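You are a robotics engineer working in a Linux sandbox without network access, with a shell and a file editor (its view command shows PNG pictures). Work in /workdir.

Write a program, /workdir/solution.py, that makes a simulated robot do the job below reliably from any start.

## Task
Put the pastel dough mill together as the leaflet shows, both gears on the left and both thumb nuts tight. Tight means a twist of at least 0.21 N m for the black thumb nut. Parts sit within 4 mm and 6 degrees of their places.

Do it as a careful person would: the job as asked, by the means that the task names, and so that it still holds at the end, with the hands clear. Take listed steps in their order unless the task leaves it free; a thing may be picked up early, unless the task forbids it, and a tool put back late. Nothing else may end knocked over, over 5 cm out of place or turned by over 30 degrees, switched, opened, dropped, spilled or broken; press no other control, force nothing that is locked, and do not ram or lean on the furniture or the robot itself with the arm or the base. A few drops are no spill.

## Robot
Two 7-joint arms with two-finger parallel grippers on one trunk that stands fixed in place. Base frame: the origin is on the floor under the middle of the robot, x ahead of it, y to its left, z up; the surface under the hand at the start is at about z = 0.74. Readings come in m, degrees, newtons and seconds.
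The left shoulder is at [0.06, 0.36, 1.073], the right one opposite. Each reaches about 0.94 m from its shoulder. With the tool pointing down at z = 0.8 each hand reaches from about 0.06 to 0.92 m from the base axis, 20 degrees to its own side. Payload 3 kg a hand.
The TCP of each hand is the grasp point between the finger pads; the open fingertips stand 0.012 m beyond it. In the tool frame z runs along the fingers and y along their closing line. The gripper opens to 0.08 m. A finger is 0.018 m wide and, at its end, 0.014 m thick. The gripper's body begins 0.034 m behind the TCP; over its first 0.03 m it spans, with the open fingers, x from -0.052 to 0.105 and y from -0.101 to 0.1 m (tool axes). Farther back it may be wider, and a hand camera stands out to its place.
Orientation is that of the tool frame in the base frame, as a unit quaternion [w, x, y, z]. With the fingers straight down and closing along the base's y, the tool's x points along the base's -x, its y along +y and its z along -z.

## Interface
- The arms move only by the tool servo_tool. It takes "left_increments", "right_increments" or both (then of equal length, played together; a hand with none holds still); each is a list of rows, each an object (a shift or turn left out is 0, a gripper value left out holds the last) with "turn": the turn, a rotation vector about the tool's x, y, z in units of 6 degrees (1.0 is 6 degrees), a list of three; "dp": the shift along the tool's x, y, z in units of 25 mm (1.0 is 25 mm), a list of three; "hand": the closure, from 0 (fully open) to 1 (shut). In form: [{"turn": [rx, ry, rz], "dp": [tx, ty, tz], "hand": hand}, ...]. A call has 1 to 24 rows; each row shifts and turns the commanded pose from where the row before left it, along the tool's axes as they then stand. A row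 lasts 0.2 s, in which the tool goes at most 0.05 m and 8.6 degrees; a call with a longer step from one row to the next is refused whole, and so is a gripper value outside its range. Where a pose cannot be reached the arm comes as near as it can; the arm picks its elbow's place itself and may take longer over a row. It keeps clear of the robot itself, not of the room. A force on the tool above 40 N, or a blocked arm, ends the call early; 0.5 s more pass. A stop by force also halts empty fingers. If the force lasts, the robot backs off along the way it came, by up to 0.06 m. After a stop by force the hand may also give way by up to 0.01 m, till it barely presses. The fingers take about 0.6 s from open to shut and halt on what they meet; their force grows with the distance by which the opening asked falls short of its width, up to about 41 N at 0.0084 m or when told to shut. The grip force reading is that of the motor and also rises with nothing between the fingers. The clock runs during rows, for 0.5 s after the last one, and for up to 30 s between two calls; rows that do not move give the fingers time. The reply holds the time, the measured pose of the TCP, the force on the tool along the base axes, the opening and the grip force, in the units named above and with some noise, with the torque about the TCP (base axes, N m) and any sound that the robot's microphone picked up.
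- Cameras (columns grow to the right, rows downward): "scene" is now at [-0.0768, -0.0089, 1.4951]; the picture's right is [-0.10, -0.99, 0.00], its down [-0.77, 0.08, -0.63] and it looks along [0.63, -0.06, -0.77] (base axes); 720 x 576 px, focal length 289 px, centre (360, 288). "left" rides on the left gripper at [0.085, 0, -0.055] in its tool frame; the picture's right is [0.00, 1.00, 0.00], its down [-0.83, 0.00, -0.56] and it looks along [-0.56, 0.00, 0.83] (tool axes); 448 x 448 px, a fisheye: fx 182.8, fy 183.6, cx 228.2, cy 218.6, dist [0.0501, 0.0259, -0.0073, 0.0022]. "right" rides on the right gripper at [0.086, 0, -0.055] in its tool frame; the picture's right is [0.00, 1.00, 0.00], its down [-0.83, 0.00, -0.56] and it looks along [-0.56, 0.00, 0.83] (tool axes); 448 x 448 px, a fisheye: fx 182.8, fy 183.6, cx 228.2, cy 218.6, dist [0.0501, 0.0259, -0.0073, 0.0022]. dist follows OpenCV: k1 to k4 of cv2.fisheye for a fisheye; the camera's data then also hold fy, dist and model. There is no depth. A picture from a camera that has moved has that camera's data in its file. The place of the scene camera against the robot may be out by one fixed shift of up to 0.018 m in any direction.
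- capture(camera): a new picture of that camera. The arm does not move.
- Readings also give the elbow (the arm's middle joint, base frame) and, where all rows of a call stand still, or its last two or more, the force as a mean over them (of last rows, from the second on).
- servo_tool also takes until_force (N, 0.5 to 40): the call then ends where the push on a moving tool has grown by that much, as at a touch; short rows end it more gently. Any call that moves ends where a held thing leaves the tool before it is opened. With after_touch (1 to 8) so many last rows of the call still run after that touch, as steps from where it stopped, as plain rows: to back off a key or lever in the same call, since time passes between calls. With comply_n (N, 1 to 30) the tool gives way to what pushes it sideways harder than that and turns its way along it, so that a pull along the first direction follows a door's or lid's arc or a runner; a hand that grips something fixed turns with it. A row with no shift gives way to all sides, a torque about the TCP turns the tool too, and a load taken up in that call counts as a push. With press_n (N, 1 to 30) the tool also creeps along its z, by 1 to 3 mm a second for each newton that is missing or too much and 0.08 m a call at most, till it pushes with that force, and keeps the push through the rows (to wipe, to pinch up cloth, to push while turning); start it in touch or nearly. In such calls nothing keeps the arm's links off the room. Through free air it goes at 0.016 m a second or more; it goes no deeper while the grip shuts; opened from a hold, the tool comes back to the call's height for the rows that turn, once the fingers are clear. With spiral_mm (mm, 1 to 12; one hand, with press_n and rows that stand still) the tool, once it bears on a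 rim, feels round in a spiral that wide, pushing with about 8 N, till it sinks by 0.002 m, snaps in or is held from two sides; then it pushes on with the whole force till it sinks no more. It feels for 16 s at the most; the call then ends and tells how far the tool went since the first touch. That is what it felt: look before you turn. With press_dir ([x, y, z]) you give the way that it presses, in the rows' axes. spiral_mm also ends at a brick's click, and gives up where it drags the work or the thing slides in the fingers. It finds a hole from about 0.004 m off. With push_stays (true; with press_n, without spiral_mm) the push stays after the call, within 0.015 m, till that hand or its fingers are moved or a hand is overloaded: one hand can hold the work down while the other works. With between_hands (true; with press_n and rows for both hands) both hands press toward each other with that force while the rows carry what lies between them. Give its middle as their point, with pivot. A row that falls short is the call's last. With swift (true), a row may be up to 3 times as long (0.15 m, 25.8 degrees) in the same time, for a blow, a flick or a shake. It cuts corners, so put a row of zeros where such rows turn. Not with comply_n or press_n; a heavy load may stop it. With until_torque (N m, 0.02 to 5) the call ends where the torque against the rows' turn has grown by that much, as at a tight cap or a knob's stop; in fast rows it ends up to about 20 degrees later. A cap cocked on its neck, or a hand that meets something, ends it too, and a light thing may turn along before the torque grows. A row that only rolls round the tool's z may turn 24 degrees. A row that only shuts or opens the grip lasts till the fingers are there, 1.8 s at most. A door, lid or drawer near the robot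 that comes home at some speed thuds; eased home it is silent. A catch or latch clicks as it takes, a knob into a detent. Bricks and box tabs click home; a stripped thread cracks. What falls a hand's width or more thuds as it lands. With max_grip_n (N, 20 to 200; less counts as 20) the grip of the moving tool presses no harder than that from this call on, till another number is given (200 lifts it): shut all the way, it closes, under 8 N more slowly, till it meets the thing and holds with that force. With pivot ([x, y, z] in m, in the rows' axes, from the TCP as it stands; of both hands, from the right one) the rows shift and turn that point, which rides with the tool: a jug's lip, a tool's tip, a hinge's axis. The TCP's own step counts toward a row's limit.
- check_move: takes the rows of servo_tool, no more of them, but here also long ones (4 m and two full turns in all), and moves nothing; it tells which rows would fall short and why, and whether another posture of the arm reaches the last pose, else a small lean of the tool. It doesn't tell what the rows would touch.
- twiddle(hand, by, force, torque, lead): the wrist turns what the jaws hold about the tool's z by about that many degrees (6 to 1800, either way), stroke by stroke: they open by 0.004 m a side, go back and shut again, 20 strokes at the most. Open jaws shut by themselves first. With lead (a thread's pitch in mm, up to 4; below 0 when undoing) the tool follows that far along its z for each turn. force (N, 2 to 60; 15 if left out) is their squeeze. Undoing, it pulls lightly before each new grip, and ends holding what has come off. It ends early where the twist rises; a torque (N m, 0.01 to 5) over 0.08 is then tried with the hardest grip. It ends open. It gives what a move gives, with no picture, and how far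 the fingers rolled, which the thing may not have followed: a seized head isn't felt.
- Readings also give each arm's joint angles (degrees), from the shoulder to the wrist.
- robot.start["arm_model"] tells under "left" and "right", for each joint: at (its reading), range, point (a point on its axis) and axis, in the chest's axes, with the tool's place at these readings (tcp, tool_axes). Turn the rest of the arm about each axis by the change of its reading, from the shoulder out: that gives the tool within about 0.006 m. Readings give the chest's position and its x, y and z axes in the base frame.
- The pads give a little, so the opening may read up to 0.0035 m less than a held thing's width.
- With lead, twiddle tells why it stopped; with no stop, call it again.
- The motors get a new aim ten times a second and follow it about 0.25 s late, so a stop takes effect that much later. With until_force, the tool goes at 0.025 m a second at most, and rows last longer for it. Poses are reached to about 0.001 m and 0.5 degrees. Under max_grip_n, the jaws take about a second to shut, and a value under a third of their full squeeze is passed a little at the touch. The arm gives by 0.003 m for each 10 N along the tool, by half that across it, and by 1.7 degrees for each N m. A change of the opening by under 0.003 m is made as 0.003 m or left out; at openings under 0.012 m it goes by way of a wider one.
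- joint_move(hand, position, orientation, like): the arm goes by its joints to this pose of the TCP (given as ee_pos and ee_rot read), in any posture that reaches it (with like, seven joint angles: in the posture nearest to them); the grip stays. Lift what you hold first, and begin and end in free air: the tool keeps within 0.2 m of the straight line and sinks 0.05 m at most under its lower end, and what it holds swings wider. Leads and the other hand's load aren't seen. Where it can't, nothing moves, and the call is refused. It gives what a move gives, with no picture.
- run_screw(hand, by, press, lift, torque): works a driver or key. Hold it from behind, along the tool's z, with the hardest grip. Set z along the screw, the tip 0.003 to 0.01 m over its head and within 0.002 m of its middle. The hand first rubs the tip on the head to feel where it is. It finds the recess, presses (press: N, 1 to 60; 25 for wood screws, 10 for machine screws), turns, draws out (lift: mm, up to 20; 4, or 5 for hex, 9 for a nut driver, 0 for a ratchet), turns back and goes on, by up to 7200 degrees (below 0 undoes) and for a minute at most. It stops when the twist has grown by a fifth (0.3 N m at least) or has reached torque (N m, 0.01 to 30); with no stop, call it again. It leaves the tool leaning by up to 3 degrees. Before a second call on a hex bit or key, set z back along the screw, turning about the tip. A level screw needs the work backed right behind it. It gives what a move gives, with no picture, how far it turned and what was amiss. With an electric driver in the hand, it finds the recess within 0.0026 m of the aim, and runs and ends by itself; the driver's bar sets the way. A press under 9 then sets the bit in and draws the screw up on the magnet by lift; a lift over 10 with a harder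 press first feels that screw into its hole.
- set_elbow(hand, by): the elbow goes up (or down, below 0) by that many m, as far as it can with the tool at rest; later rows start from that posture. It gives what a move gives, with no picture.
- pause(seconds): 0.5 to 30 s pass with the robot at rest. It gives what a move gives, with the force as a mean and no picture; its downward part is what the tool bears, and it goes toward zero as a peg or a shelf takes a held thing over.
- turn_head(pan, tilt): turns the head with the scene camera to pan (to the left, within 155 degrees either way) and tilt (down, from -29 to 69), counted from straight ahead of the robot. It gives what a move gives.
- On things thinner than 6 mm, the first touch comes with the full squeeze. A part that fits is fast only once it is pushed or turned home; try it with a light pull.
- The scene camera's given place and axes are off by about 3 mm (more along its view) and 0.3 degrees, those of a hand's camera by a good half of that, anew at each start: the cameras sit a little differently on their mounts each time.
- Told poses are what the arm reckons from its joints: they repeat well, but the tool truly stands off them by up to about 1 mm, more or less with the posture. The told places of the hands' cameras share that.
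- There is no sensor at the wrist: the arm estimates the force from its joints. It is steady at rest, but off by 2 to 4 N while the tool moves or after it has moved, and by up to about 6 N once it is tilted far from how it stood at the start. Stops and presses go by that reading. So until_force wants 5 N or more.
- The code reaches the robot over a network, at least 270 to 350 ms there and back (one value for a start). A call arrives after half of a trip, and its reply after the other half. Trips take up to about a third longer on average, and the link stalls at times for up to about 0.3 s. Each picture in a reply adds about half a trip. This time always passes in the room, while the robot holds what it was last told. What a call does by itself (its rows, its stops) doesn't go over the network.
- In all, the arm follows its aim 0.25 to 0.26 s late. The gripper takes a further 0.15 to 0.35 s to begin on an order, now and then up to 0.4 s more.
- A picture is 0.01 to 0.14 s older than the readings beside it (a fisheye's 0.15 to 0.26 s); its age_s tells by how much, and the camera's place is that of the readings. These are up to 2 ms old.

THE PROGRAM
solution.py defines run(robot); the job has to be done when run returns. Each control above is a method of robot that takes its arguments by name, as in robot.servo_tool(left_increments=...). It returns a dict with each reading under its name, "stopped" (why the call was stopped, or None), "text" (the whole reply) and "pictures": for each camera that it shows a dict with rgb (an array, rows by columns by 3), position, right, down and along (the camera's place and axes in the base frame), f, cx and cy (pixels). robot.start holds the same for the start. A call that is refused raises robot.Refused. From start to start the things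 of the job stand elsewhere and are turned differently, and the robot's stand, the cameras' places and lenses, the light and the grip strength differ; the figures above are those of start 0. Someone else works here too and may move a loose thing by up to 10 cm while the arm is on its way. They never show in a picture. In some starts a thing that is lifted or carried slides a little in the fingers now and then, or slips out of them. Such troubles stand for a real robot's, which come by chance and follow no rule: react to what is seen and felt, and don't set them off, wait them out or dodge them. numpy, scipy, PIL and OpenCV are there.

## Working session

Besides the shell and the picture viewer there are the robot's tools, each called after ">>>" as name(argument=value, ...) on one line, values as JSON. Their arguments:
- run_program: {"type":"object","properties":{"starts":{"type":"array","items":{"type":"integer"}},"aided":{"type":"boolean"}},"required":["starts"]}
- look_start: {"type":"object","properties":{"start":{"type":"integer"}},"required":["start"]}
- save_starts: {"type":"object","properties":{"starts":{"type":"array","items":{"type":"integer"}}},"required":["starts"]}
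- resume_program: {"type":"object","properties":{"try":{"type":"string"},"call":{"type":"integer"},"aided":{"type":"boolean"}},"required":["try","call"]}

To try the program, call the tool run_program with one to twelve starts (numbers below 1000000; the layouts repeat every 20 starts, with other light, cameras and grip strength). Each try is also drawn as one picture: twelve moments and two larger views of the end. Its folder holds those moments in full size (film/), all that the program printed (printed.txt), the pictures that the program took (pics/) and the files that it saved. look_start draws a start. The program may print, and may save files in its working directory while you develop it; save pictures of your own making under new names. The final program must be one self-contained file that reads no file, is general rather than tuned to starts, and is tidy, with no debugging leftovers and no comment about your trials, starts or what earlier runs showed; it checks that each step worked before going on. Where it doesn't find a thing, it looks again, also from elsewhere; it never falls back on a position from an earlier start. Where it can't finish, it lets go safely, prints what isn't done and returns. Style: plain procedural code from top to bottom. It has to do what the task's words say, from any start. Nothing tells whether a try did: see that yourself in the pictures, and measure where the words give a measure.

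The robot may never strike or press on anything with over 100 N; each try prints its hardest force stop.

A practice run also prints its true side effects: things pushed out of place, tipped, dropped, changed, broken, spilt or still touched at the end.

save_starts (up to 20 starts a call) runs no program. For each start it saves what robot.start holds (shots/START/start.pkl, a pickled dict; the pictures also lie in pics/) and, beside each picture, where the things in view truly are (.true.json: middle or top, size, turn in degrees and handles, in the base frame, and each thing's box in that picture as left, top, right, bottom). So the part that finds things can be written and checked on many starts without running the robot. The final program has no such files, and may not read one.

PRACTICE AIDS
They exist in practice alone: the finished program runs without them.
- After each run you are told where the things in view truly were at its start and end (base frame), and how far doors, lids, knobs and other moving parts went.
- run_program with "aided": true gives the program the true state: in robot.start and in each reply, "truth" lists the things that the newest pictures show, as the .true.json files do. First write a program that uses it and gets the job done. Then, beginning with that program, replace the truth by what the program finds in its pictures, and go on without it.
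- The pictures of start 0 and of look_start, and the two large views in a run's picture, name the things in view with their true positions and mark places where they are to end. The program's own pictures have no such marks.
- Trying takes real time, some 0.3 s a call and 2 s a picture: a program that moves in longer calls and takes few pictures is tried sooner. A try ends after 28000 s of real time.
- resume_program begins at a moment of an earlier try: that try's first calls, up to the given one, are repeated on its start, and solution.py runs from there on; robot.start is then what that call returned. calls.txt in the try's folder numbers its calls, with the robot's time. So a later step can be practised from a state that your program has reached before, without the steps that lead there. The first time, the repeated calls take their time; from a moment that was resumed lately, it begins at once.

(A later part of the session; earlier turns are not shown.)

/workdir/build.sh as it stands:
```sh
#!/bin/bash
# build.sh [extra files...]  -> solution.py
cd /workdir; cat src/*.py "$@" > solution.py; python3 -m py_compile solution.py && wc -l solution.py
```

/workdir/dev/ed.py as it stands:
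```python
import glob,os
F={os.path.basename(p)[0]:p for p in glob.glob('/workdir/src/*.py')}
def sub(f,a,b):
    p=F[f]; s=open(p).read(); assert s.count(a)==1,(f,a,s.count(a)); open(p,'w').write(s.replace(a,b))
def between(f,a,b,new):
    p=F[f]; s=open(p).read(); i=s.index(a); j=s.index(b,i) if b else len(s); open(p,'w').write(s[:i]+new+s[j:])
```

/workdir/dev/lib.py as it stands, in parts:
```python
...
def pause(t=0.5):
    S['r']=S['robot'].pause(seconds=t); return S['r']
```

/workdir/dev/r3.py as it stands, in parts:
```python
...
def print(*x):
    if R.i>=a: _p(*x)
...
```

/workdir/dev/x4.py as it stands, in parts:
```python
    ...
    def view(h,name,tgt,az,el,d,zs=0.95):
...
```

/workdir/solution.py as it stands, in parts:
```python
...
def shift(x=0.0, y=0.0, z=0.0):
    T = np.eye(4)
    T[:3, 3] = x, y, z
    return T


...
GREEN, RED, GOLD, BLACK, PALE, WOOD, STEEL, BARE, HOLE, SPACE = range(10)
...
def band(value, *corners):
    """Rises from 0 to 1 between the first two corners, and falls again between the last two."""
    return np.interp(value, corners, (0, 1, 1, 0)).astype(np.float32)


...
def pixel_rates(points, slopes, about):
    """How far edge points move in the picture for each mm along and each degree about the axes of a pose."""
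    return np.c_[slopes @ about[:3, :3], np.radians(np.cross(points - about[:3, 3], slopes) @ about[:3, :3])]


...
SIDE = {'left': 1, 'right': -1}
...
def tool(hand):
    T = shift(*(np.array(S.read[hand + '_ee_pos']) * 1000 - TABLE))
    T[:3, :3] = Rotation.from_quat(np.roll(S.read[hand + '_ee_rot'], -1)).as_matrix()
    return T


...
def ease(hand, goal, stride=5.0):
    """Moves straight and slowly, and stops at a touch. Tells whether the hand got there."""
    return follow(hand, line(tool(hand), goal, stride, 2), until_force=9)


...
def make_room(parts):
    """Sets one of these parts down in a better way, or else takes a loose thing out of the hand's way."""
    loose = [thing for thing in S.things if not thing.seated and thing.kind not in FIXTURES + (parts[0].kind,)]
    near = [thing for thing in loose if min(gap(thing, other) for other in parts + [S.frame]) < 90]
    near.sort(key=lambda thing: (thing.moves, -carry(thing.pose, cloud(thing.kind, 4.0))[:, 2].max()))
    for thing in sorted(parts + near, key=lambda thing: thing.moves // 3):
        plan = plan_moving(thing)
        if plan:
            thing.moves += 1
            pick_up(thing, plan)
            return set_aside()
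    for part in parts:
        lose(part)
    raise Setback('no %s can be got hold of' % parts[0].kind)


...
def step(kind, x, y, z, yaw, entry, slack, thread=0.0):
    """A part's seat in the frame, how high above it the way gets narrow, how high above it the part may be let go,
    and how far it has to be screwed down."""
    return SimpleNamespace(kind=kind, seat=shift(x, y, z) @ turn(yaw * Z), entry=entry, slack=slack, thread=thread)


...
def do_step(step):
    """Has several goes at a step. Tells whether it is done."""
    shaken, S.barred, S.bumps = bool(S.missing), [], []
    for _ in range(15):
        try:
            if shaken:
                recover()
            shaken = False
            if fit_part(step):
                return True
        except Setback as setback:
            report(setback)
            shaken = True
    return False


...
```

```bash
cd /workdir && awk 'length>120{print FILENAME":"FNR": "length": "$0}' src/*.py; cat dev/log.py; python3 -m pyflakes src/../solution.py 2>&1 | head
```

```text
src/b_pictures.py:85: 122:     bare = band(red, -0.08, -0.04, 0.04, 0.08) * band(yellow, -0.06, -0.03, 0.05, 0.1) * band(light, -0.7, -0.4, 0.2, 0.4)
src/b_pictures.py:127: 124:         view['colours'][rows[:, None], cols[:, None], range(BARE) if thing.kind == 'leaflet' else (STEEL,) + shiny] = np.nan
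src/c_matching.py:63: 121:     """Tries all small moves within spans, along and about the axes of about, and takes the one that meets most edges."""
src/c_matching.py:91: 128:             rates = np.c_[pixel_rates(points, slopes, about), seat * (view['hand'] == 'left'), seat * (view['hand'] == 'right')]
src/e_moving.py:118: 121:     """A tool pose as distance and bearing from the shoulder, roll from the middle of the wrist's range, height, lean."""
src/e_moving.py:138: 124:     excess = np.array([(radius - 690) / 40, (400 - radius) / 45, (-bearing * SIDE[hand] - 55) / 10, (abs(roll) - 120) / 16])
src/g_grasps.py:120: 124:                 found.append(SimpleNamespace(cost=cost, hand=hand, pose=pose, grasp=grasp, width=width, skew=skew, then=[]))
src/h_handling.py:125: 127:             if not (ease(hand, shift(z=tool(hand)[2, 3] - goal[2, 3]) @ goal) and ease(hand, shift(z=step.entry + 10) @ goal)):


# ---- development only: logs every reply
import pickle as _pk, time as _tm
_run = run
def run(robot):
    f = open('log.pkl', 'wb')
    def strip(r):
        r = dict(r); r['pictures'] = {c: {k: v for k, v in p.items() if k != 'rgb'} for c, p in (r.get('pictures') or {}).items()}
        return r
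    _pk.dump(('start', {}, strip(robot.start)), f)
    class W:
        start = robot.start; Refused = robot.Refused
        def __getattr__(s, n):
            def g(**kw):
                try: r = getattr(robot, n)(**kw)
                except robot.Refused as e:
                    _pk.dump((n, kw, str(e)), f); f.flush(); raise
                _pk.dump((n, kw, strip(r)), f); f.flush(); return r
            return g
    t0, c0 = _tm.time(), _tm.process_time()
    try: _run(W())
    finally: print('real %.0f cpu %.0f' % (_tm.time() - t0, _tm.process_time() - c0))
python3.13: No module named pyflakes
```

```bash
cd /workdir && cp -r src old/src_022 && python3 - <<'EOF'
exec(open('/workdir/dev/ed.py').read())
sub('b',"""    bare = band(red, -0.08, -0.04, 0.04, 0.08) * band(yellow, -0.06, -0.03, 0.05, 0.1) * band(light, -0.7, -0.4, 0.2, 0.4)
""","""    bare = band(red, -0.08, -0.04, 0.04, 0.08) * band(yellow, -0.06, -0.03, 0.05, 0.1)
    bare *= band(light, -0.7, -0.4, 0.2, 0.4)
""")
sub('b',"""        view['colours'][rows[:, None], cols[:, None], range(BARE) if thing.kind == 'leaflet' else (STEEL,) + shiny] = np.nan
""","""        taken = range(BARE) if thing.kind == 'leaflet' else (STEEL,) + shiny
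        view['colours'][rows[:, None], cols[:, None], taken] = np.nan
""")
sub('c','''"""Tries all small moves within spans, along and about the axes of about, and takes the one that meets most edges."""''',
 '''"""Tries all small moves within spans, along and about the axes of about. Takes the one that meets most edges."""''')
sub('c',"""            rates = np.c_[pixel_rates(points, slopes, about), seat * (view['hand'] == 'left'), seat * (view['hand'] == 'right')]
""","""            left = view['hand'] == 'left'
            rates = np.c_[pixel_rates(points, slopes, about), seat * left, seat * (not left)]
""")
sub('e','''"""A tool pose as distance and bearing from the shoulder, roll from the middle of the wrist's range, height, lean."""''',
 '''"""A tool pose as distance and bearing from the shoulder, roll from the middle of its range, height and lean."""''')
sub('e',"""    excess = np.array([(radius - 690) / 40, (400 - radius) / 45, (-bearing * SIDE[hand] - 55) / 10, (abs(roll) - 120) / 16])
""","""    excess = np.array([radius - 690, 400 - radius, -bearing * SIDE[hand] - 55, abs(roll) - 120]) / (40, 45, 10, 16)
""")
sub('g',"""                found.append(SimpleNamespace(cost=cost, hand=hand, pose=pose, grasp=grasp, width=width, skew=skew, then=[]))
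""","""                plan = SimpleNamespace(cost=cost, hand=hand, pose=pose, grasp=grasp, width=width, skew=skew, then=[])
                found.append(plan)
""")
sub('h',"""            if not (ease(hand, shift(z=tool(hand)[2, 3] - goal[2, 3]) @ goal) and ease(hand, shift(z=step.entry + 10) @ goal)):
""","""            heights_over_seat = tool(hand)[2, 3] - goal[2, 3], step.entry + 10
            if not all(ease(hand, shift(z=height) @ goal) for height in heights_over_seat):
""")
sub('h',"thing.moves // 3","thing.moves // 4")
sub('i',"for _ in range(15):","for _ in range(20):")
EOF
./build.sh; awk 'length>120' solution.py; tail -5 solution.py; python3 -c "import solution"
```

```text
1493 solution.py
            to_do.pop(0)
    except Setback as setback:
        report(setback)
    wind_up()
    print('Not done: ' + ', '.join(step.kind for step in to_do) if to_do else 'The mill is together.')
```

>>> run_program(starts=[100,101,102,103,104,105,106,107,108,109,110,111])

```text
start 100: the program ran to its end; ended at 1291 s after 450 calls; force stops 0; side effects: none; picture: runs/023_start100/film.png
truly, at the start (base frame, m): flour pan middle [0.372, 0.304, 0.751], turned -85.0 degrees; bottom bearing middle [0.49, 0.195, 0.751], turned 35.0 degrees; bottom bearing middle [0.546, 0.167, 0.751], turned 28.0 degrees; hand wheel roller middle [0.667, -0.099, 0.769], turned 97.0 degrees; spacer block middle [0.401, 0.182, 0.761], turned -156.0 degrees; spacer block middle [0.521, 0.374, 0.761], turned -116.0 degrees; plain roller middle [0.471, -0.295, 0.78], turned -78.0 degrees; top bearing middle [0.632, 0.18, 0.761], turned -107.0 degrees; top bearing middle [0.599, 0.286, 0.761], turned 8.0 degrees; top plate middle [0.429, -0.052, 0.758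], turned -91.0 degrees; black thumb nut middle [0.391, -0.191, 0.752], turned -162.0 degrees; black thumb nut middle [0.369, -0.409, 0.752], turned -163.0 degrees; leaflet middle [0.797, 0.285, 0.873], turned -94.0 degrees; roller rest middle [0.511, -0.293, 0.761], turned -78.0 degrees; wooden rest middle [0.429, -0.052, 0.747], turned -91.0 degrees
truly, at the end (base frame, m): flour pan middle [0.558, -0.05, 0.759], turned -91.0 degrees; bottom bearing middle [0.558, -0.125, 0.791], turned 90.0 degrees; hand wheel roller middle [0.558, -0.067, 0.802], turned -90.0 degrees; spacer block middle [0.558, 0.025, 0.823], turned -90.0 degrees; spacer block middle [0.558, -0.125, 0.823], turned -90.0 degrees; plain roller middle [0.558, -0.043, 0.844], turned -90.0 degrees; top bearing middle [0.558, 0.025, 0.865], turned -90.0 degrees; top bearing middle [0.558, -0.125, 0.865], turned -90.0 degrees; top plate middle [0.557, -0.051, 0.872], turned -90.0 degrees; black thumb nut middle [0.536, 0.025, 0.888], turned -141.0 degrees; black thumb nut middle [0.58, -0.125, 0.888], turned -70.0 degrees
At 117 s, not everything lies where it was seen.
At 687 s, the top bearing has turned in the fingers.
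The mill is together.

start 101: the program ran to its end; ended at 1255 s after 449 calls; force stops 0; side effects: none; picture: runs/023_start101/film.png
truly, at the start (base frame, m): flour pan middle [0.596, 0.276, 0.751], turned 98.0 degrees; bottom bearing middle [0.427, 0.25, 0.751], turned -124.0 degrees; bottom bearing middle [0.559, 0.124, 0.751], turned -72.0 degrees; hand wheel roller middle [0.747, -0.181, 0.769], turned 59.0 degrees; spacer block middle [0.724, -0.015, 0.761], turned -142.0 degrees; spacer block middle [0.618, 0.157, 0.761], turned 93.0 degrees; plain roller middle [0.543, -0.357, 0.78], turned -89.0 degrees; top bearing middle [0.516, 0.411, 0.761], turned 142.0 degrees; top bearing middle [0.5, 0.221, 0.761], turned 77.0 degrees; top plate middle [0.453, -0.076, 0.758], turned -84.0 degrees; black thumb nut middle [0.475, -0.219, 0.752], turned 86.0 degrees; black thumb nut middle [0.48, -0.31, 0.752], turned -69.0 degrees; roller rest middle [0.583, -0.363, 0.761], turned -89.0 degrees; leaflet middle [0.955, 0.196, 0.873], turned -89.0 degrees
truly, at the end (base frame, m): flour pan middle [0.608, -0.05, 0.759], turned 90.0 degrees; bottom bearing middle [0.608, -0.125, 0.791], turned -90.0 degrees; hand wheel roller middle [0.608, -0.068, 0.802], turned -90.0 degrees; spacer block middle [0.608, 0.025, 0.823], turned -90.0 degrees; spacer block middle [0.608, -0.125, 0.823], turned -90.0 degrees; plain roller middle [0.608, -0.043, 0.844], turned -90.0 degrees; top bearing middle [0.608, -0.125, 0.865], turned -90.0 degrees; top bearing middle [0.608, 0.025, 0.865], turned -90.0 degrees; top plate middle [0.608, -0.05, 0.872], turned -90.0 degrees; black thumb nut middle [0.586, 0.025, 0.888], turned -45.0 degrees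; black thumb nut middle [0.63, -0.125, 0.888], turned 124.0 degrees
The mill is together.

start 102: the program ran to its end; ended at 1248 s after 453 calls; force stops 0; side effects: none; picture: runs/023_start102/film.png
truly, at the start (base frame, m): flour pan middle [0.514, 0.334, 0.751], turned 178.0 degrees; bottom bearing middle [0.379, 0.086, 0.751], turned -148.0 degrees; bottom bearing middle [0.516, 0.177, 0.751], turned 80.0 degrees; hand wheel roller middle [0.679, -0.29, 0.773], turned 173.0 degrees; spacer block middle [0.611, 0.124, 0.761], turned 120.0 degrees; spacer block middle [0.331, 0.302, 0.761], turned -86.0 degrees; plain roller middle [0.516, -0.236, 0.78], turned -111.0 degrees; top bearing middle [0.501, 0.251, 0.761], turned 100.0 degrees; top bearing middle [0.313, 0.239, 0.761], turned -15.0 degrees; top plate middle [0.382, -0.119, 0.758], turned -85.0 degrees; black thumb nut middle [0.395, -0.254, 0.752], turned 141.0 degrees; black thumb nut middle [0.307, -0.26, 0.752], turned 155.0 degrees; roller rest middle [0.551, -0.256, 0.761], turned -111.0 degrees; leaflet middle [0.83, 0.277, 0.873], turned -84.0 degrees
truly, at the end (base frame, m): flour pan middle [0.508, 0.0, 0.759], turned 90.0 degrees; bottom bearing middle [0.508, -0.075, 0.791], turned 90.0 degrees; hand wheel roller middle [0.508, -0.017, 0.802], turned -90.0 degrees; spacer block middle [0.508, 0.075, 0.823], turned 90.0 degrees; spacer block middle [0.508, -0.075, 0.823], turned -90.0 degrees; plain roller middle [0.508, 0.006, 0.844], turned -90.0 degrees; top bearing middle [0.508, 0.075, 0.865], turned 91.0 degrees; top bearing middle [0.508, -0.075, 0.865], turned -91.0 degrees; top plate middle [0.509, 0.001, 0.872], turned -90.0 degrees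; black thumb nut middle [0.486, 0.075, 0.888], turned -145.0 degrees; black thumb nut middle [0.53, -0.075, 0.888], turned -106.0 degrees
The mill is together.

start 103: the program ran to its end; ended at 1320 s after 468 calls; force stops 0; side effects: none; picture: runs/023_start103/film.png
truly, at the start (base frame, m): flour pan middle [0.501, 0.368, 0.751], turned -82.0 degrees; bottom bearing middle [0.592, -0.118, 0.751], turned 179.0 degrees; bottom bearing middle [0.62, 0.282, 0.751], turned -67.0 degrees; hand wheel roller middle [0.609, -0.281, 0.777], turned 58.0 degrees; spacer block middle [0.33, 0.171, 0.761], turned -118.0 degrees; spacer block middle [0.511, 0.202, 0.761], turned 177.0 degrees; plain roller middle [0.453, -0.273, 0.78], turned -89.0 degrees; top bearing middle [0.652, -0.06, 0.761], turned 80.0 degrees; top bearing middle [0.437, 0.255, 0.761], turned 25.0 degrees; top plate middle [0.377, 0.039, 0.758], turned -81.0 degrees; black thumb nut middle [0.347, -0.161, 0.752], turned -141.0 degrees; black thumb nut middle [0.384, -0.284, 0.752], turned -55.0 degrees; leaflet middle [0.802, 0.208, 0.873], turned -91.0 degrees; roller rest middle [0.493, -0.279, 0.761], turned -89.0 degrees; wooden rest middle [0.377, 0.039, 0.747], turned -81.0 degrees
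truly, at the end (base frame, m): flour pan middle [0.509, -0.001, 0.759], turned -90.0 degrees; bottom bearing middle [0.508, -0.075, 0.791], turned -90.0 degrees; hand wheel roller middle [0.508, -0.017, 0.802], turned -90.0 degrees; spacer block middle [0.508, -0.075, 0.823], turned 90.0 degrees; spacer block middle [0.508, 0.075, 0.823], turned 90.0 degrees; plain roller middle [0.508, 0.006, 0.844], turned -90.0 degrees; top bearing middle [0.508, -0.075, 0.865], turned 90.0 degrees; top bearing middle [0.508, 0.074, 0.865], turned 90.0 degrees; top plate middle [0.508, 0.0, 0.872], turned 90.0 degrees; black thumb nut middle [0.486, 0.075, 0.888], turned 32.0 degrees; black thumb nut middle [0.53, -0.075, 0.888], turned 89.0 degrees
The mill is together.

start 104: the program ran to its end; ended at 1173 s after 417 calls; force stops 0; side effects: none; picture: runs/023_start104/film.png
truly, at the start (base frame, m): flour pan middle [0.511, 0.312, 0.751], turned -130.0 degrees; bottom bearing middle [0.629, 0.053, 0.751], turned -97.0 degrees; bottom bearing middle [0.408, 0.21, 0.751], turned -28.0 degrees; hand wheel roller middle [0.677, -0.085, 0.769], turned 25.0 degrees; spacer block middle [0.285, -0.051, 0.761], turned 20.0 degrees; spacer block middle [0.627, 0.407, 0.761], turned -89.0 degrees; plain roller middle [0.431, -0.277, 0.78], turned -88.0 degrees; top bearing middle [0.344, 0.215, 0.761], turned 79.0 degrees; top bearing middle [0.337, 0.281, 0.761], turned 119.0 degrees; top plate middle [0.374, 0.045, 0.758], turned -108.0 degrees; black thumb nut middle [0.398, -0.144, 0.752], turned -172.0 degrees; black thumb nut middle [0.308, -0.134, 0.752], turned -136.0 degrees; leaflet middle [0.815, 0.24, 0.873], turned -97.0 degrees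; roller rest middle [0.471, -0.282, 0.761], turned -88.0 degrees
truly, at the end (base frame, m): flour pan middle [0.508, 0.0, 0.759], turned 90.0 degrees; bottom bearing middle [0.508, -0.075, 0.791], turned 90.0 degrees; hand wheel roller middle [0.509, -0.017, 0.802], turned -90.0 degrees; spacer block middle [0.508, 0.075, 0.823], turned -90.0 degrees; spacer block middle [0.508, -0.075, 0.823], turned -90.0 degrees; plain roller middle [0.508, 0.007, 0.844], turned -90.0 degrees; top bearing middle [0.508, 0.075, 0.865], turned 90.0 degrees; top bearing middle [0.508, -0.075, 0.865], turned -90.0 degrees; top plate middle [0.507, 0.0, 0.872], turned -90.0 degrees; black thumb nut middle [0.486, 0.075, 0.888], turned -56.0 degrees; black thumb nut middle [0.53, -0.075, 0.888], turned 66.0 degrees
The mill is together.

start 105: the program ran to its end; ended at 1355 s after 501 calls; force stops 0; side effects: none; picture: runs/023_start105/film.png
truly, at the start (base frame, m): flour pan middle [0.5, 0.249, 0.751], turned 178.0 degrees; bottom bearing middle [0.399, 0.362, 0.751], turned 27.0 degrees; bottom bearing middle [0.526, 0.449, 0.751], turned 129.0 degrees; hand wheel roller middle [0.626, -0.039, 0.769], turned 41.0 degrees; spacer block middle [0.342, 0.372, 0.761], turned -20.0 degrees; spacer block middle [0.367, 0.184, 0.761], turned -80.0 degrees; plain roller middle [0.403, -0.244, 0.78], turned -83.0 degrees; top bearing middle [0.382, 0.236, 0.761], turned -131.0 degrees; top bearing middle [0.64, 0.285, 0.761], turned 27.0 degrees; top plate middle [0.367, 0.035, 0.758], turned -91.0 degrees; black thumb nut middle [0.291, -0.085, 0.752], turned 3.0 degrees; black thumb nut middle [0.31, -0.162, 0.752], turned -60.0 degrees;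 roller rest middle [0.444, -0.246, 0.761], turned -83.0 degrees; leaflet middle [0.824, 0.336, 0.873], turned -101.0 degrees
truly, at the end (base frame, m): flour pan middle [0.508, 0.05, 0.759], turned 90.0 degrees; bottom bearing middle [0.508, -0.025, 0.791], turned 90.0 degrees; hand wheel roller middle [0.509, 0.033, 0.802], turned -90.0 degrees; spacer block middle [0.508, -0.025, 0.823], turned -90.0 degrees; spacer block middle [0.508, 0.125, 0.823], turned -90.0 degrees; plain roller middle [0.508, 0.058, 0.844], turned -90.0 degrees; top bearing middle [0.508, 0.125, 0.865], turned 90.0 degrees; top bearing middle [0.508, -0.025, 0.865], turned 91.0 degrees; top plate middle [0.508, 0.051, 0.872], turned -90.0 degrees; black thumb nut middle [0.486, 0.125, 0.888], turned 61.0 degrees; black thumb nut middle [0.53, -0.025, 0.888], turned 122.0 degrees
At 221 s, the bottom bearing slipped out of the fingers.
At 755 s, the top plate slipped out of the fingers.
At 1113 s, the thumb nut has turned in the fingers.
The mill is together.

start 106: the program ran to its end; ended at 1267 s after 457 calls; force stops 0; side effects: none; picture: runs/023_start106/film.png
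truly, at the start (base frame, m): flour pan middle [0.524, 0.367, 0.751], turned 61.0 degrees; bottom bearing middle [0.787, 0.058, 0.751], turned -36.0 degrees; bottom bearing middle [0.519, 0.27, 0.751], turned 133.0 degrees; hand wheel roller middle [0.682, -0.239, 0.78], turned -55.0 degrees; spacer block middle [0.605, 0.212, 0.761], turned 173.0 degrees; spacer block middle [0.448, 0.02, 0.761], turned -112.0 degrees; plain roller middle [0.602, -0.265, 0.78], turned -55.0 degrees; top bearing middle [0.649, 0.378, 0.761], turned -170.0 degrees; top bearing middle [0.637, 0.281, 0.761], turned -68.0 degrees; top plate middle [0.525, 0.05, 0.758], turned -90.0 degrees; black thumb nut middle [0.487, -0.193, 0.752], turned -178.0 degrees; black thumb nut middle [0.471, -0.299, 0.752], turned -115.0 degrees; roller rest middle [0.639, -0.248, 0.761], turned -55.0 degrees; wooden rest middle [0.525, 0.05, 0.747], turned -90.0 degrees
truly, at the end (base frame, m): flour pan middle [0.657, 0.051, 0.759], turned -90.0 degrees; bottom bearing middle [0.658, -0.025, 0.791], turned 90.0 degrees; hand wheel roller middle [0.659, 0.033, 0.802], turned -90.0 degrees; spacer block middle [0.659, 0.125, 0.823], turned -90.0 degrees; spacer block middle [0.658, -0.025, 0.823], turned 90.0 degrees; plain roller middle [0.658, 0.057, 0.844], turned -90.0 degrees; top bearing middle [0.658, -0.025, 0.865], turned 90.0 degrees; top bearing middle [0.658, 0.125, 0.865], turned -90.0 degrees; top plate middle [0.658, 0.05, 0.872], turned -90.0 degrees; black thumb nut middle [0.636, 0.125, 0.888], turned 16.0 degrees; black thumb nut middle [0.68, -0.025, 0.888], turned -29.0 degrees
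At 127 s, the flour pan has slid too far in the fingers.
The mill is together.

start 107: the program ran to its end; ended at 1338 s after 471 calls; force stops 0; side effects: none; picture: runs/023_start107/film.png
truly, at the start (base frame, m): flour pan middle [0.574, 0.37, 0.751], turned 100.0 degrees; bottom bearing middle [0.557, 0.214, 0.751], turned 99.0 degrees; bottom bearing middle [0.511, 0.265, 0.751], turned -175.0 degrees; hand wheel roller middle [0.646, -0.269, 0.78], turned -106.0 degrees; spacer block middle [0.485, 0.367, 0.761], turned 150.0 degrees; spacer block middle [0.626, 0.211, 0.761], turned -103.0 degrees; plain roller middle [0.576, -0.225, 0.78], turned -106.0 degrees; top bearing middle [0.365, 0.237, 0.761], turned 103.0 degrees; top bearing middle [0.422, 0.219, 0.761], turned -140.0 degrees; top plate middle [0.424, 0.086, 0.758], turned -85.0 degrees; black thumb nut middle [0.47, -0.094, 0.752], turned 169.0 degrees; black thumb nut middle [0.432, -0.211, 0.752], turned -148.0 degrees; roller rest middle [0.613, -0.242, 0.761], turned -106.0 degrees; wooden rest middle [0.424, 0.086, 0.747], turned -85.0 degrees
truly, at the end (base frame, m): flour pan middle [0.558, 0.05, 0.759], turned 90.0 degrees; bottom bearing middle [0.558, -0.025, 0.791], turned 90.0 degrees; hand wheel roller middle [0.558, 0.032, 0.802], turned -90.0 degrees; spacer block middle [0.558, -0.025, 0.823], turned -90.0 degrees; spacer block middle [0.558, 0.125, 0.823], turned -90.0 degrees; plain roller middle [0.558, 0.057, 0.844], turned -90.0 degrees; top bearing middle [0.558, -0.025, 0.865], turned -90.0 degrees; top bearing middle [0.558, 0.124, 0.865], turned 90.0 degrees; top plate middle [0.559, 0.05, 0.872], turned -90.0 degrees; black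 thumb nut middle [0.536, 0.125, 0.888], turned -75.0 degrees; black thumb nut middle [0.58, -0.025, 0.888], turned -121.0 degrees
At 421 s, the spacer block slipped out of the fingers.
At 1067 s, the thumb nut has turned in the fingers.
The mill is together.

start 108: the program ran to its end; ended at 1271 s after 438 calls; force stops 0; side effects: none; picture: runs/023_start108/film.png
truly, at the start (base frame, m): flour pan middle [0.736, 0.403, 0.751], turned -37.0 degrees; bottom bearing middle [0.616, 0.481, 0.751], turned 93.0 degrees; bottom bearing middle [0.738, -0.03, 0.751], turned 34.0 degrees; hand wheel roller middle [0.712, -0.195, 0.78], turned -83.0 degrees; spacer block middle [0.411, 0.235, 0.761], turned 51.0 degrees; spacer block middle [0.59, 0.225, 0.761], turned -147.0 degrees; plain roller middle [0.629, -0.182, 0.78], turned -83.0 degrees; top bearing middle [0.66, 0.228, 0.761], turned -53.0 degrees; top bearing middle [0.427, 0.334, 0.761], turned -80.0 degrees; top plate middle [0.439, 0.024, 0.758], turned -80.0 degrees; black thumb nut middle [0.511, -0.149, 0.752], turned 81.0 degrees; black thumb nut middle [0.458, -0.239, 0.752], turned 72.0 degrees; roller rest middle [0.67, -0.184, 0.761], turned -83.0 degrees; wooden rest middle [0.439, 0.024, 0.747], turned -80.0 degrees
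truly, at the end (base frame, m): flour pan middle [0.608, 0.049, 0.759], turned -90.0 degrees; hand wheel roller middle [0.608, 0.032, 0.802], turned -90.0 degrees; spacer block middle [0.608, -0.025, 0.823], turned 90.0 degrees; spacer block middle [0.608, 0.125, 0.823], turned 90.0 degrees; plain roller middle [0.609, 0.057, 0.844], turned -90.0 degrees; top bearing middle [0.608, 0.125, 0.865], turned 90.0 degrees; top bearing middle [0.608, -0.026, 0.865], turned -90.0 degrees; top plate middle [0.607, 0.05, 0.872], turned -90.0 degrees; black thumb nut middle [0.586, 0.125, 0.888], turned 155.0 degrees; black thumb nut middle [0.63, -0.025, 0.888], turned -142.0 degrees
The mill is together.

start 109: the program ran to its end; ended at 1188 s after 415 calls; force stops 0; side effects: none; picture: runs/023_start109/film.png
truly, at the start (base frame, m): flour pan middle [0.396, 0.261, 0.751], turned -107.0 degrees; bottom bearing middle [0.603, 0.264, 0.751], turned 80.0 degrees; bottom bearing middle [0.524, 0.321, 0.751], turned -104.0 degrees; hand wheel roller middle [0.776, -0.096, 0.769], turned -124.0 degrees; spacer block middle [0.341, 0.112, 0.761], turned 110.0 degrees; spacer block middle [0.62, 0.153, 0.761], turned 93.0 degrees; plain roller middle [0.509, -0.3, 0.78], turned -96.0 degrees; top bearing middle [0.498, 0.269, 0.761], turned 173.0 degrees; top bearing middle [0.557, 0.46, 0.761], turned -102.0 degrees; top plate middle [0.424, 0.038, 0.758], turned -101.0 degrees; black thumb nut middle [0.457, -0.161, 0.752], turned -79.0 degrees; black thumb nut middle [0.402, -0.17, 0.752], turned -12.0 degrees; leaflet middle [0.849, 0.285, 0.873], turned -83.0 degrees; roller rest middle [0.548, -0.31, 0.761], turned -96.0 degrees;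 wooden rest middle [0.424, 0.038, 0.747], turned -101.0 degrees
truly, at the end (base frame, m): flour pan middle [0.558, -0.001, 0.759], turned -90.0 degrees; bottom bearing middle [0.558, -0.075, 0.791], turned -90.0 degrees; hand wheel roller middle [0.558, -0.017, 0.802], turned -90.0 degrees; spacer block middle [0.558, -0.075, 0.823], turned -90.0 degrees; spacer block middle [0.558, 0.075, 0.823], turned -90.0 degrees; plain roller middle [0.558, 0.008, 0.844], turned -90.0 degrees; top bearing middle [0.558, 0.075, 0.865], turned -89.0 degrees; top bearing middle [0.558, -0.075, 0.865], turned -90.0 degrees; top plate middle [0.558, 0.0, 0.872], turned -90.0 degrees; black thumb nut middle [0.536, 0.075, 0.888], turned 103.0 degrees; black thumb nut middle [0.58, -0.075, 0.888], turned 167.0 degrees
The mill is together.

start 110: the program ran to its end; ended at 1283 s after 450 calls; force stops 0; side effects: none; picture: runs/023_start110/film.png
truly, at the start (base frame, m): flour pan middle [0.5, 0.148, 0.751], turned 112.0 degrees; bottom bearing middle [0.28, 0.181, 0.751], turned -126.0 degrees; bottom bearing middle [0.391, 0.24, 0.751], turned -124.0 degrees; hand wheel roller middle [0.619, -0.144, 0.769], turned 77.0 degrees; spacer block middle [0.598, 0.098, 0.761], turned -1.0 degrees; spacer block middle [0.353, 0.393, 0.761], turned 162.0 degrees; plain roller middle [0.398, -0.308, 0.78], turned -90.0 degrees; top bearing middle [0.387, 0.185, 0.761], turned -177.0 degrees; top bearing middle [0.341, 0.05, 0.761], turned 120.0 degrees; top plate middle [0.322, -0.084, 0.758], turned -78.0 degrees; black thumb nut middle [0.266, -0.261, 0.752], turned -26.0 degrees; black thumb nut middle [0.364, -0.438, 0.752], turned 84.0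 degrees; leaflet middle [0.751, 0.267, 0.873], turned -84.0 degrees; roller rest middle [0.438, -0.315, 0.761], turned -90.0 degrees
truly, at the end (base frame, m): flour pan middle [0.458, -0.049, 0.759], turned 90.0 degrees; bottom bearing middle [0.458, -0.125, 0.791], turned -91.0 degrees; bottom bearing middle [0.458, 0.025, 0.791], turned -90.0 degrees; hand wheel roller middle [0.458, -0.068, 0.802], turned -90.0 degrees; spacer block middle [0.458, -0.125, 0.823], turned -90.0 degrees; spacer block middle [0.458, 0.025, 0.823], turned 90.0 degrees; plain roller middle [0.458, -0.043, 0.844], turned -90.0 degrees; top bearing middle [0.458, -0.125, 0.865], turned 90.0 degrees; top bearing middle [0.458, 0.025, 0.865], turned -90.0 degrees; top plate middle [0.458, -0.051, 0.872], turned -90.0 degrees; black thumb nut middle [0.436, 0.025, 0.888], turned 151.0 degrees; black thumb nut middle [0.48, -0.125, 0.888], turned 147.0 degrees
The mill is together.

start 111: the program ran to its end; ended at 1330 s after 451 calls; force stops 0; side effects: none; picture: runs/023_start111/film.png
truly, at the start (base frame, m): flour pan middle [0.656, 0.33, 0.751], turned -144.0 degrees; bottom bearing middle [0.454, 0.088, 0.751], turned -116.0 degrees; bottom bearing middle [0.61, 0.184, 0.751], turned 80.0 degrees; hand wheel roller middle [0.778, -0.106, 0.769], turned -173.0 degrees; spacer block middle [0.711, 0.231, 0.761], turned 167.0 degrees; spacer block middle [0.456, 0.276, 0.761], turned -81.0 degrees; plain roller middle [0.577, -0.29, 0.78], turned -97.0 degrees; top bearing middle [0.481, 0.354, 0.761], turned -59.0 degrees; top bearing middle [0.528, 0.176, 0.761], turned 155.0 degrees; top plate middle [0.482, -0.071, 0.758], turned -92.0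 degrees; black thumb nut middle [0.463, -0.23, 0.752], turned 90.0 degrees; black thumb nut middle [0.471, -0.381, 0.752], turned 27.0 degrees; leaflet middle [0.905, 0.277, 0.873], turned -99.0 degrees; roller rest middle [0.616, -0.301, 0.761], turned -97.0 degrees; wooden rest middle [0.482, -0.071, 0.747], turned -92.0 degrees
truly, at the end (base frame, m): flour pan middle [0.607, 0.0, 0.759], turned 90.0 degrees; bottom bearing middle [0.608, -0.075, 0.791], turned 90.0 degrees; hand wheel roller middle [0.608, -0.017, 0.802], turned -90.0 degrees; spacer block middle [0.608, 0.075, 0.823], turned -90.0 degrees; spacer block middle [0.608, -0.076, 0.823], turned -90.0 degrees; plain roller middle [0.608, 0.007, 0.844], turned -90.0 degrees; top bearing middle [0.608, -0.075, 0.865], turned -90.0 degrees; top bearing middle [0.608, 0.075, 0.865], turned 89.0 degrees; top plate middle [0.608, 0.0, 0.872], turned -90.0 degrees; black thumb nut middle [0.586, 0.075, 0.888], turned -156.0 degrees; black thumb nut middle [0.63, -0.075, 0.888], turned -144.0 degrees
The mill is together.
```

```bash
cd /workdir && cat src/*.py | cmp - solution.py && echo "solution == src" && ls runs/023_start105 && grep -n twiddle runs/023_start1*/calls.txt | cut -c1-260 | head -60
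```

```text
solution == src
calls.txt
film
film.png
pics
printed.txt
solution.py
runs/023_start100/calls.txt:393:393 933.0 s twiddle
runs/023_start100/calls.txt:396:396 999.6 s twiddle
runs/023_start100/calls.txt:399:399 1027.1 s twiddle
runs/023_start100/calls.txt:433:433 1158.5 s twiddle
runs/023_start100/calls.txt:436:436 1224.9 s twiddle
runs/023_start100/calls.txt:439:439 1265.1 s twiddle
runs/023_start101/calls.txt:393:393 915.7 s twiddle
runs/023_start101/calls.txt:396:396 982.4 s twiddle
runs/023_start101/calls.txt:399:399 1008.5 s twiddle
runs/023_start101/calls.txt:432:432 1138.5 s twiddle
runs/023_start101/calls.txt:435:435 1204.8 s twiddle
runs/023_start101/calls.txt:438:438 1230.8 s twiddle
runs/023_start102/calls.txt:397:397 912.3 s twiddle
runs/023_start102/calls.txt:400:400 978.5 s twiddle
runs/023_start102/calls.txt:403:403 1006.0 s twiddle
runs/023_start102/calls.txt:436:436 1131.3 s twiddle
runs/023_start102/calls.txt:439:439 1197.4 s twiddle
runs/023_start102/calls.txt:442:442 1225.0 s twiddle
runs/023_start103/calls.txt:412:412 979.3 s twiddle
runs/023_start103/calls.txt:415:415 1045.8 s twiddle
runs/023_start103/calls.txt:418:418 1072.7 s twiddle
runs/023_start103/calls.txt:451:451 1201.3 s twiddle
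runs/023_start103/calls.txt:454:454 1268.5 s twiddle
runs/023_start103/calls.txt:457:457 1295.3 s twiddle
runs/023_start104/calls.txt:358:358 820.8 s twiddle
runs/023_start104/calls.txt:361:361 887.4 s twiddle
runs/023_start104/calls.txt:364:364 915.2 s twiddle
runs/023_start104/calls.txt:400:400 1055.7 s twiddle
runs/023_start104/calls.txt:403:403 1122.2 s twiddle
runs/023_start104/calls.txt:406:406 1149.3 s twiddle
runs/023_start105/calls.txt:411:411 943.9 s twiddle
runs/023_start105/calls.txt:414:414 1010.8 s twiddle
runs/023_start105/calls.txt:417:417 1038.6 s twiddle
runs/023_start105/calls.txt:485:485 1238.8 s twiddle
runs/023_start105/calls.txt:488:488 1304.8 s twiddle
runs/023_start105/calls.txt:491:491 1332.1 s twiddle
runs/023_start106/calls.txt:401:401 918.2 s twiddle
runs/023_start106/calls.txt:404:404 984.1 s twiddle
runs/023_start106/calls.txt:407:407 1020.6 s twiddle
runs/023_start106/calls.txt:440:440 1149.4 s twiddle
runs/023_start106/calls.txt:443:443 1215.4 s twiddle
runs/023_start106/calls.txt:446:446 1242.2 s twiddle
runs/023_start107/calls.txt:397:397 925.2 s twiddle
runs/023_start107/calls.txt:400:400 994.2 s twiddle
runs/023_start107/calls.txt:403:403 1021.9 s twiddle
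runs/023_start107/calls.txt:455:455 1192.7 s twiddle
runs/023_start107/calls.txt:458:458 1263.0 s twiddle
runs/023_start107/calls.txt:461:461 1316.1 s twiddle
runs/023_start108/calls.txt:381:381 892.9 s twiddle
runs/023_start108/calls.txt:384:384 959.3 s twiddle
runs/023_start108/calls.txt:387:387 1019.5 s twiddle
runs/023_start108/calls.txt:421:421 1152.3 s twiddle
runs/023_start108/calls.txt:424:424 1218.1 s twiddle
runs/023_start108/calls.txt:427:427 1245.6 s twiddle
runs/023_start109/calls.txt:359:359 851.0 s twiddle
runs/023_start109/calls.txt:362:362 916.3 s twiddle
runs/023_start109/calls.txt:365:365 942.7 s twiddle
runs/023_start109/calls.txt:398:398 1071.6 s twiddle
runs/023_start109/calls.txt:401:401 1136.7 s twiddle
runs/023_start109/calls.txt:404:404 1163.6 s twiddle
```

View /workdir/runs/023_start105/film.png

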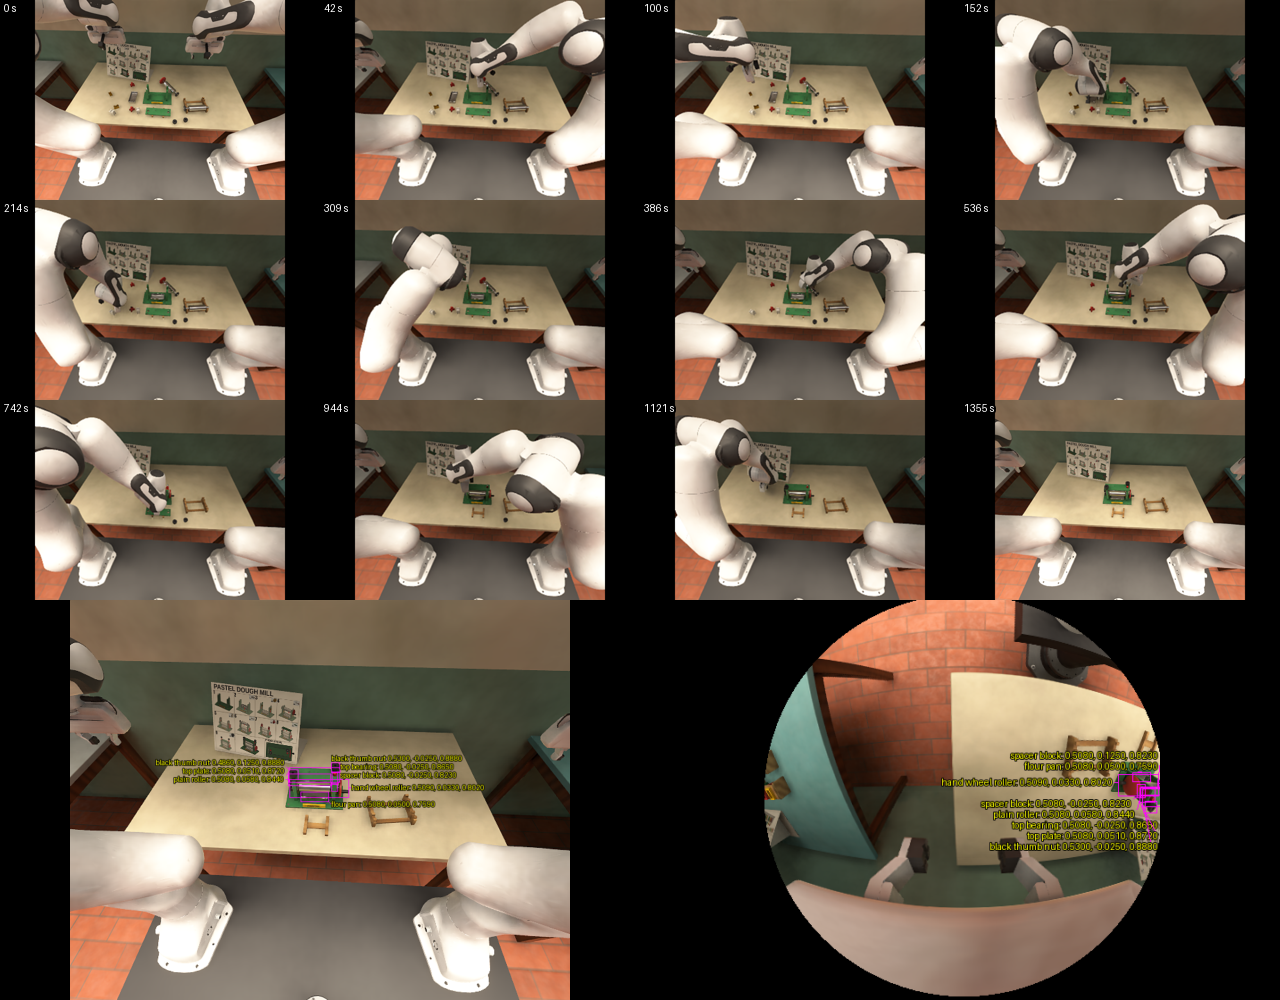

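View /workdir/runs/023_start108/film.png

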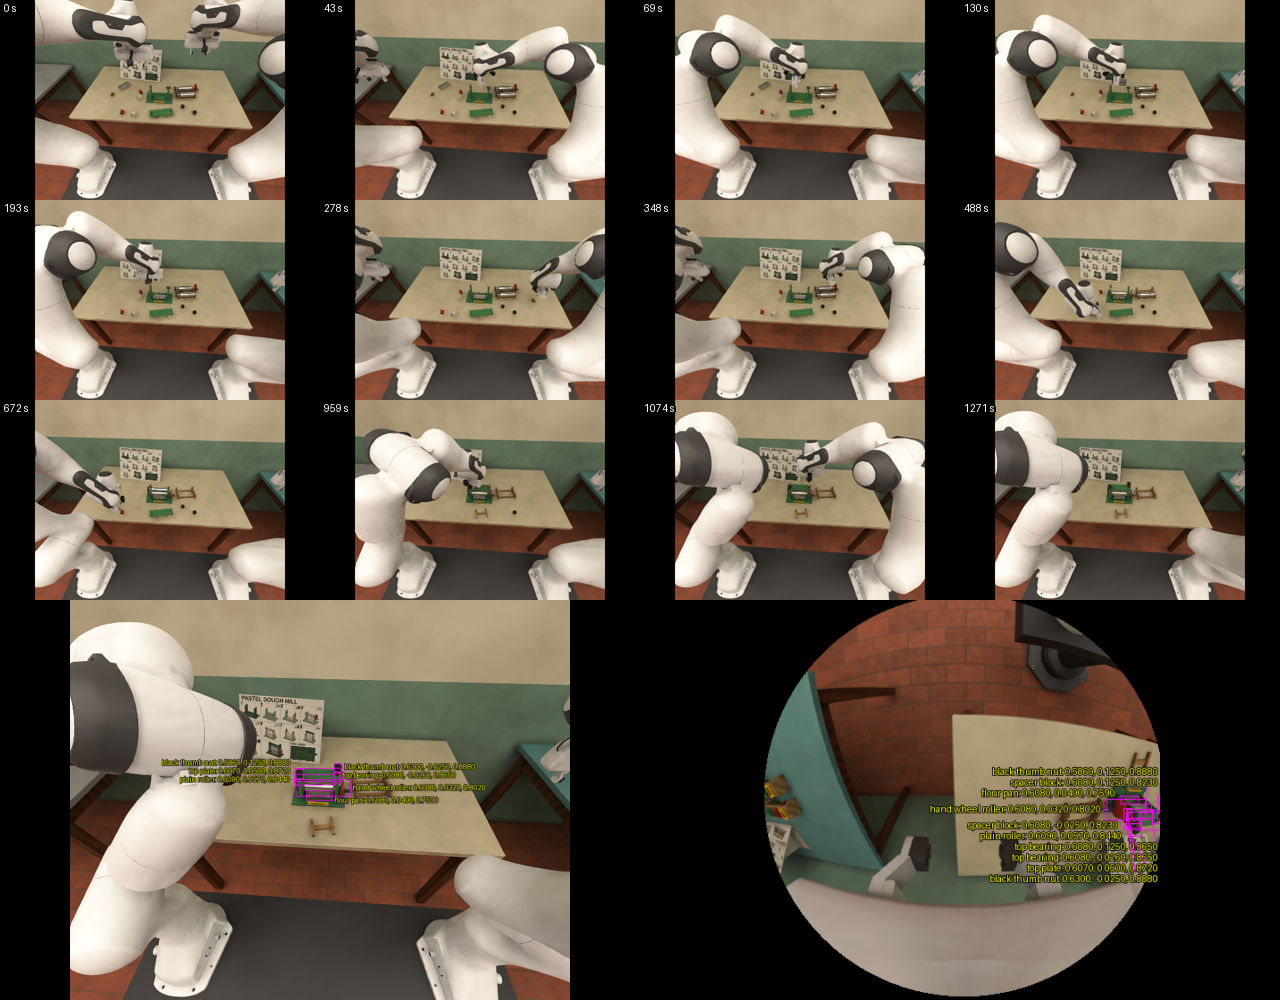

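```bash
cd /workdir && cp solution.py old/solution_023.py && python3 - <<'EOF'
import glob,re
for d in sorted(glob.glob('runs/023_start*')):
    L=[l.split() for l in open(d+'/calls.txt') if re.match(r'\d+ ',l)]
    t=[(int(l[0]),float(l[1]),l[3]) for l in L]
    print(d[-3:],[(n,round(b-t[i-1][1])) for i,(n,b,c) in enumerate(t) if c.startswith('twiddle')])
EOF
cat /tmp/tw.py; python3 /tmp/tw.py runs/018_* 2>&1 | cut -c1-330 | head -30; sed -n 380,392p runs/023_start108/calls.txt
```

```text
100 [(393, 67), (396, 65), (399, 26), (433, 67), (436, 65), (439, 39)]
101 [(393, 67), (396, 65), (399, 25), (432, 67), (435, 65), (438, 25)]
102 [(397, 69), (400, 65), (403, 26), (436, 67), (439, 65), (442, 26)]
103 [(412, 67), (415, 65), (418, 26), (451, 68), (454, 65), (457, 25)]
104 [(358, 69), (361, 65), (364, 26), (400, 68), (403, 65), (406, 26)]
105 [(411, 68), (414, 66), (417, 26), (485, 68), (488, 65), (491, 26)]
106 [(401, 66), (404, 65), (407, 35), (440, 68), (443, 65), (446, 26)]
107 [(397, 70), (400, 68), (403, 26), (455, 70), (458, 69), (461, 52)]
108 [(381, 67), (384, 65), (387, 59), (421, 67), (424, 64), (427, 26)]
109 [(359, 66), (362, 64), (365, 25), (398, 66), (401, 64), (404, 26)]
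110 [(394, 68), (397, 65), (400, 26), (434, 69), (437, 65), (440, 36)]
111 [(396, 66), (399, 65), (402, 63), (434, 67), (437, 65), (440, 46)]
exec(open('/workdir/dev/off.py').read())
import collections
snd=collections.Counter()
for d in sys.argv[1:]:
    L=readlog(d); out=[]; tot=0
    for i,(n,k,r) in enumerate(L):
        if isinstance(r,str): continue
        for key in r:
            if 'sound' in key or 'heard' in key or 'microph' in key: snd[(n,key,str(r[key])[:60])]+=1
        if n=='twiddle':
            tot+=r.get('fingers rolled',0)
            if r.get('stopped'): out.append('%d(%s)'%(tot,r['stopped'][26:40] if 'twist' in r['stopped'] else r['stopped'][-12:])); tot=0; last=r
    print(d[-11:],*out)
print(snd); print(last['text'][-330:])
018_start65 2154(e to the torqu) 2147(e to the torqu)
018_start66 2151(e to the torqu) 2314(e to the torqu)
018_start67 2147(e to the torqu) 2156(e to the torqu)
018_start81 2631(e to the torqu) 2170(e to the torqu)
018_start82 2147(e to the torqu) 2170(e to the torqu)
018_start83 2165(e to the torqu) 2147(e to the torqu)
018_start88 2161(e to the torqu) 2160(e to the torqu)
018_start89 0(hold nothing) 0(hold nothing) 0(hold nothing) 0(hold nothing) 2166(e to the torqu) 2161(e to the torqu)
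018_start93 2218(e to the torqu) 2154(e to the torqu)
018_start95 2150(e to the torqu) 2154(e to the torqu)
018_start96 2140(e to the torqu) 2152(e to the torqu)
018_start99 2150(e to the torqu)
Counter({('servo_tool', 'heard', 'thud'): 1})
ight_joint angles: [-31.8, -21.9, -5.1, 138.4, -2.0, 63.2, -35.4]
right_elbow: [0.0208, -0.3441, 1.3972]
chest position: [0.0001, -0.0, 1.0732]
chest axes: [[1.0, 0.0, 0.0], [0.0, 1.0, 0.0], [0.0, 0.0, 1.0]]
head pan, tilt: [-2.3, 54.3]
fingers rolled: 260.0
strokes: 4
stopped: the twist at the wrist rose to the torque asked for
380 826.2 s servo_tool
381 892.9 s twiddle
382 894.0 s servo_tool
383 894.4 s capture
384 959.3 s twiddle
385 960.4 s servo_tool
386 960.8 s capture
387 1019.5 s twiddle
388 1020.6 s servo_tool
389 1021.0 s capture
390 1023.3 s servo_tool
391 1023.8 s capture
392 1028.7 s servo_tool
```

```bash
cd /workdir && cat > dev/h_twist.py <<'EOF'
import numpy as np
def run(robot):
    s = robot.start
    print({k: s.get(k) for k in ('fingers rolled', 'strokes', 'stopped', 'heard')})
    hand = min(('left', 'right'), key=lambda h: s[h + '_ee_pos'][2])
    def nuts():
        r = robot.capture(camera=hand)
        return [t for t in r.get('truth', []) if 'nut' in str(t)]
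    print(hand, s[hand + '_ee_pos'], s[hand + '_joint angles'], nuts())
    r = robot.servo_tool(**{hand + '_increments': [{'hand': 1}]}, max_grip_n=200)
    r = robot.pause(seconds=1)
    zero = r[hand + '_wrist_torque'][2]
    print('shut', r[hand + '_width'], r[hand + '_finger_force'], r[hand + '_wrist_torque'], nuts())
    for k in range(24):
        robot.servo_tool(**{hand + '_increments': [{'turn': [0, 0, 0.1]}]})
        r = robot.pause(seconds=0.6)
        twist = r[hand + '_wrist_torque'][2] - zero
        print('%.1f deg: twist %.3f' % (0.6 * (k + 1), twist), nuts() if k % 2 or abs(twist) > 0.15 else '')
        if abs(twist) > 0.3:
            break
    robot.servo_tool(**{hand + '_increments': [{'hand': 0.45}]})
EOF
cp dev/h_twist.py solution.py
```

```text
(no output)
```

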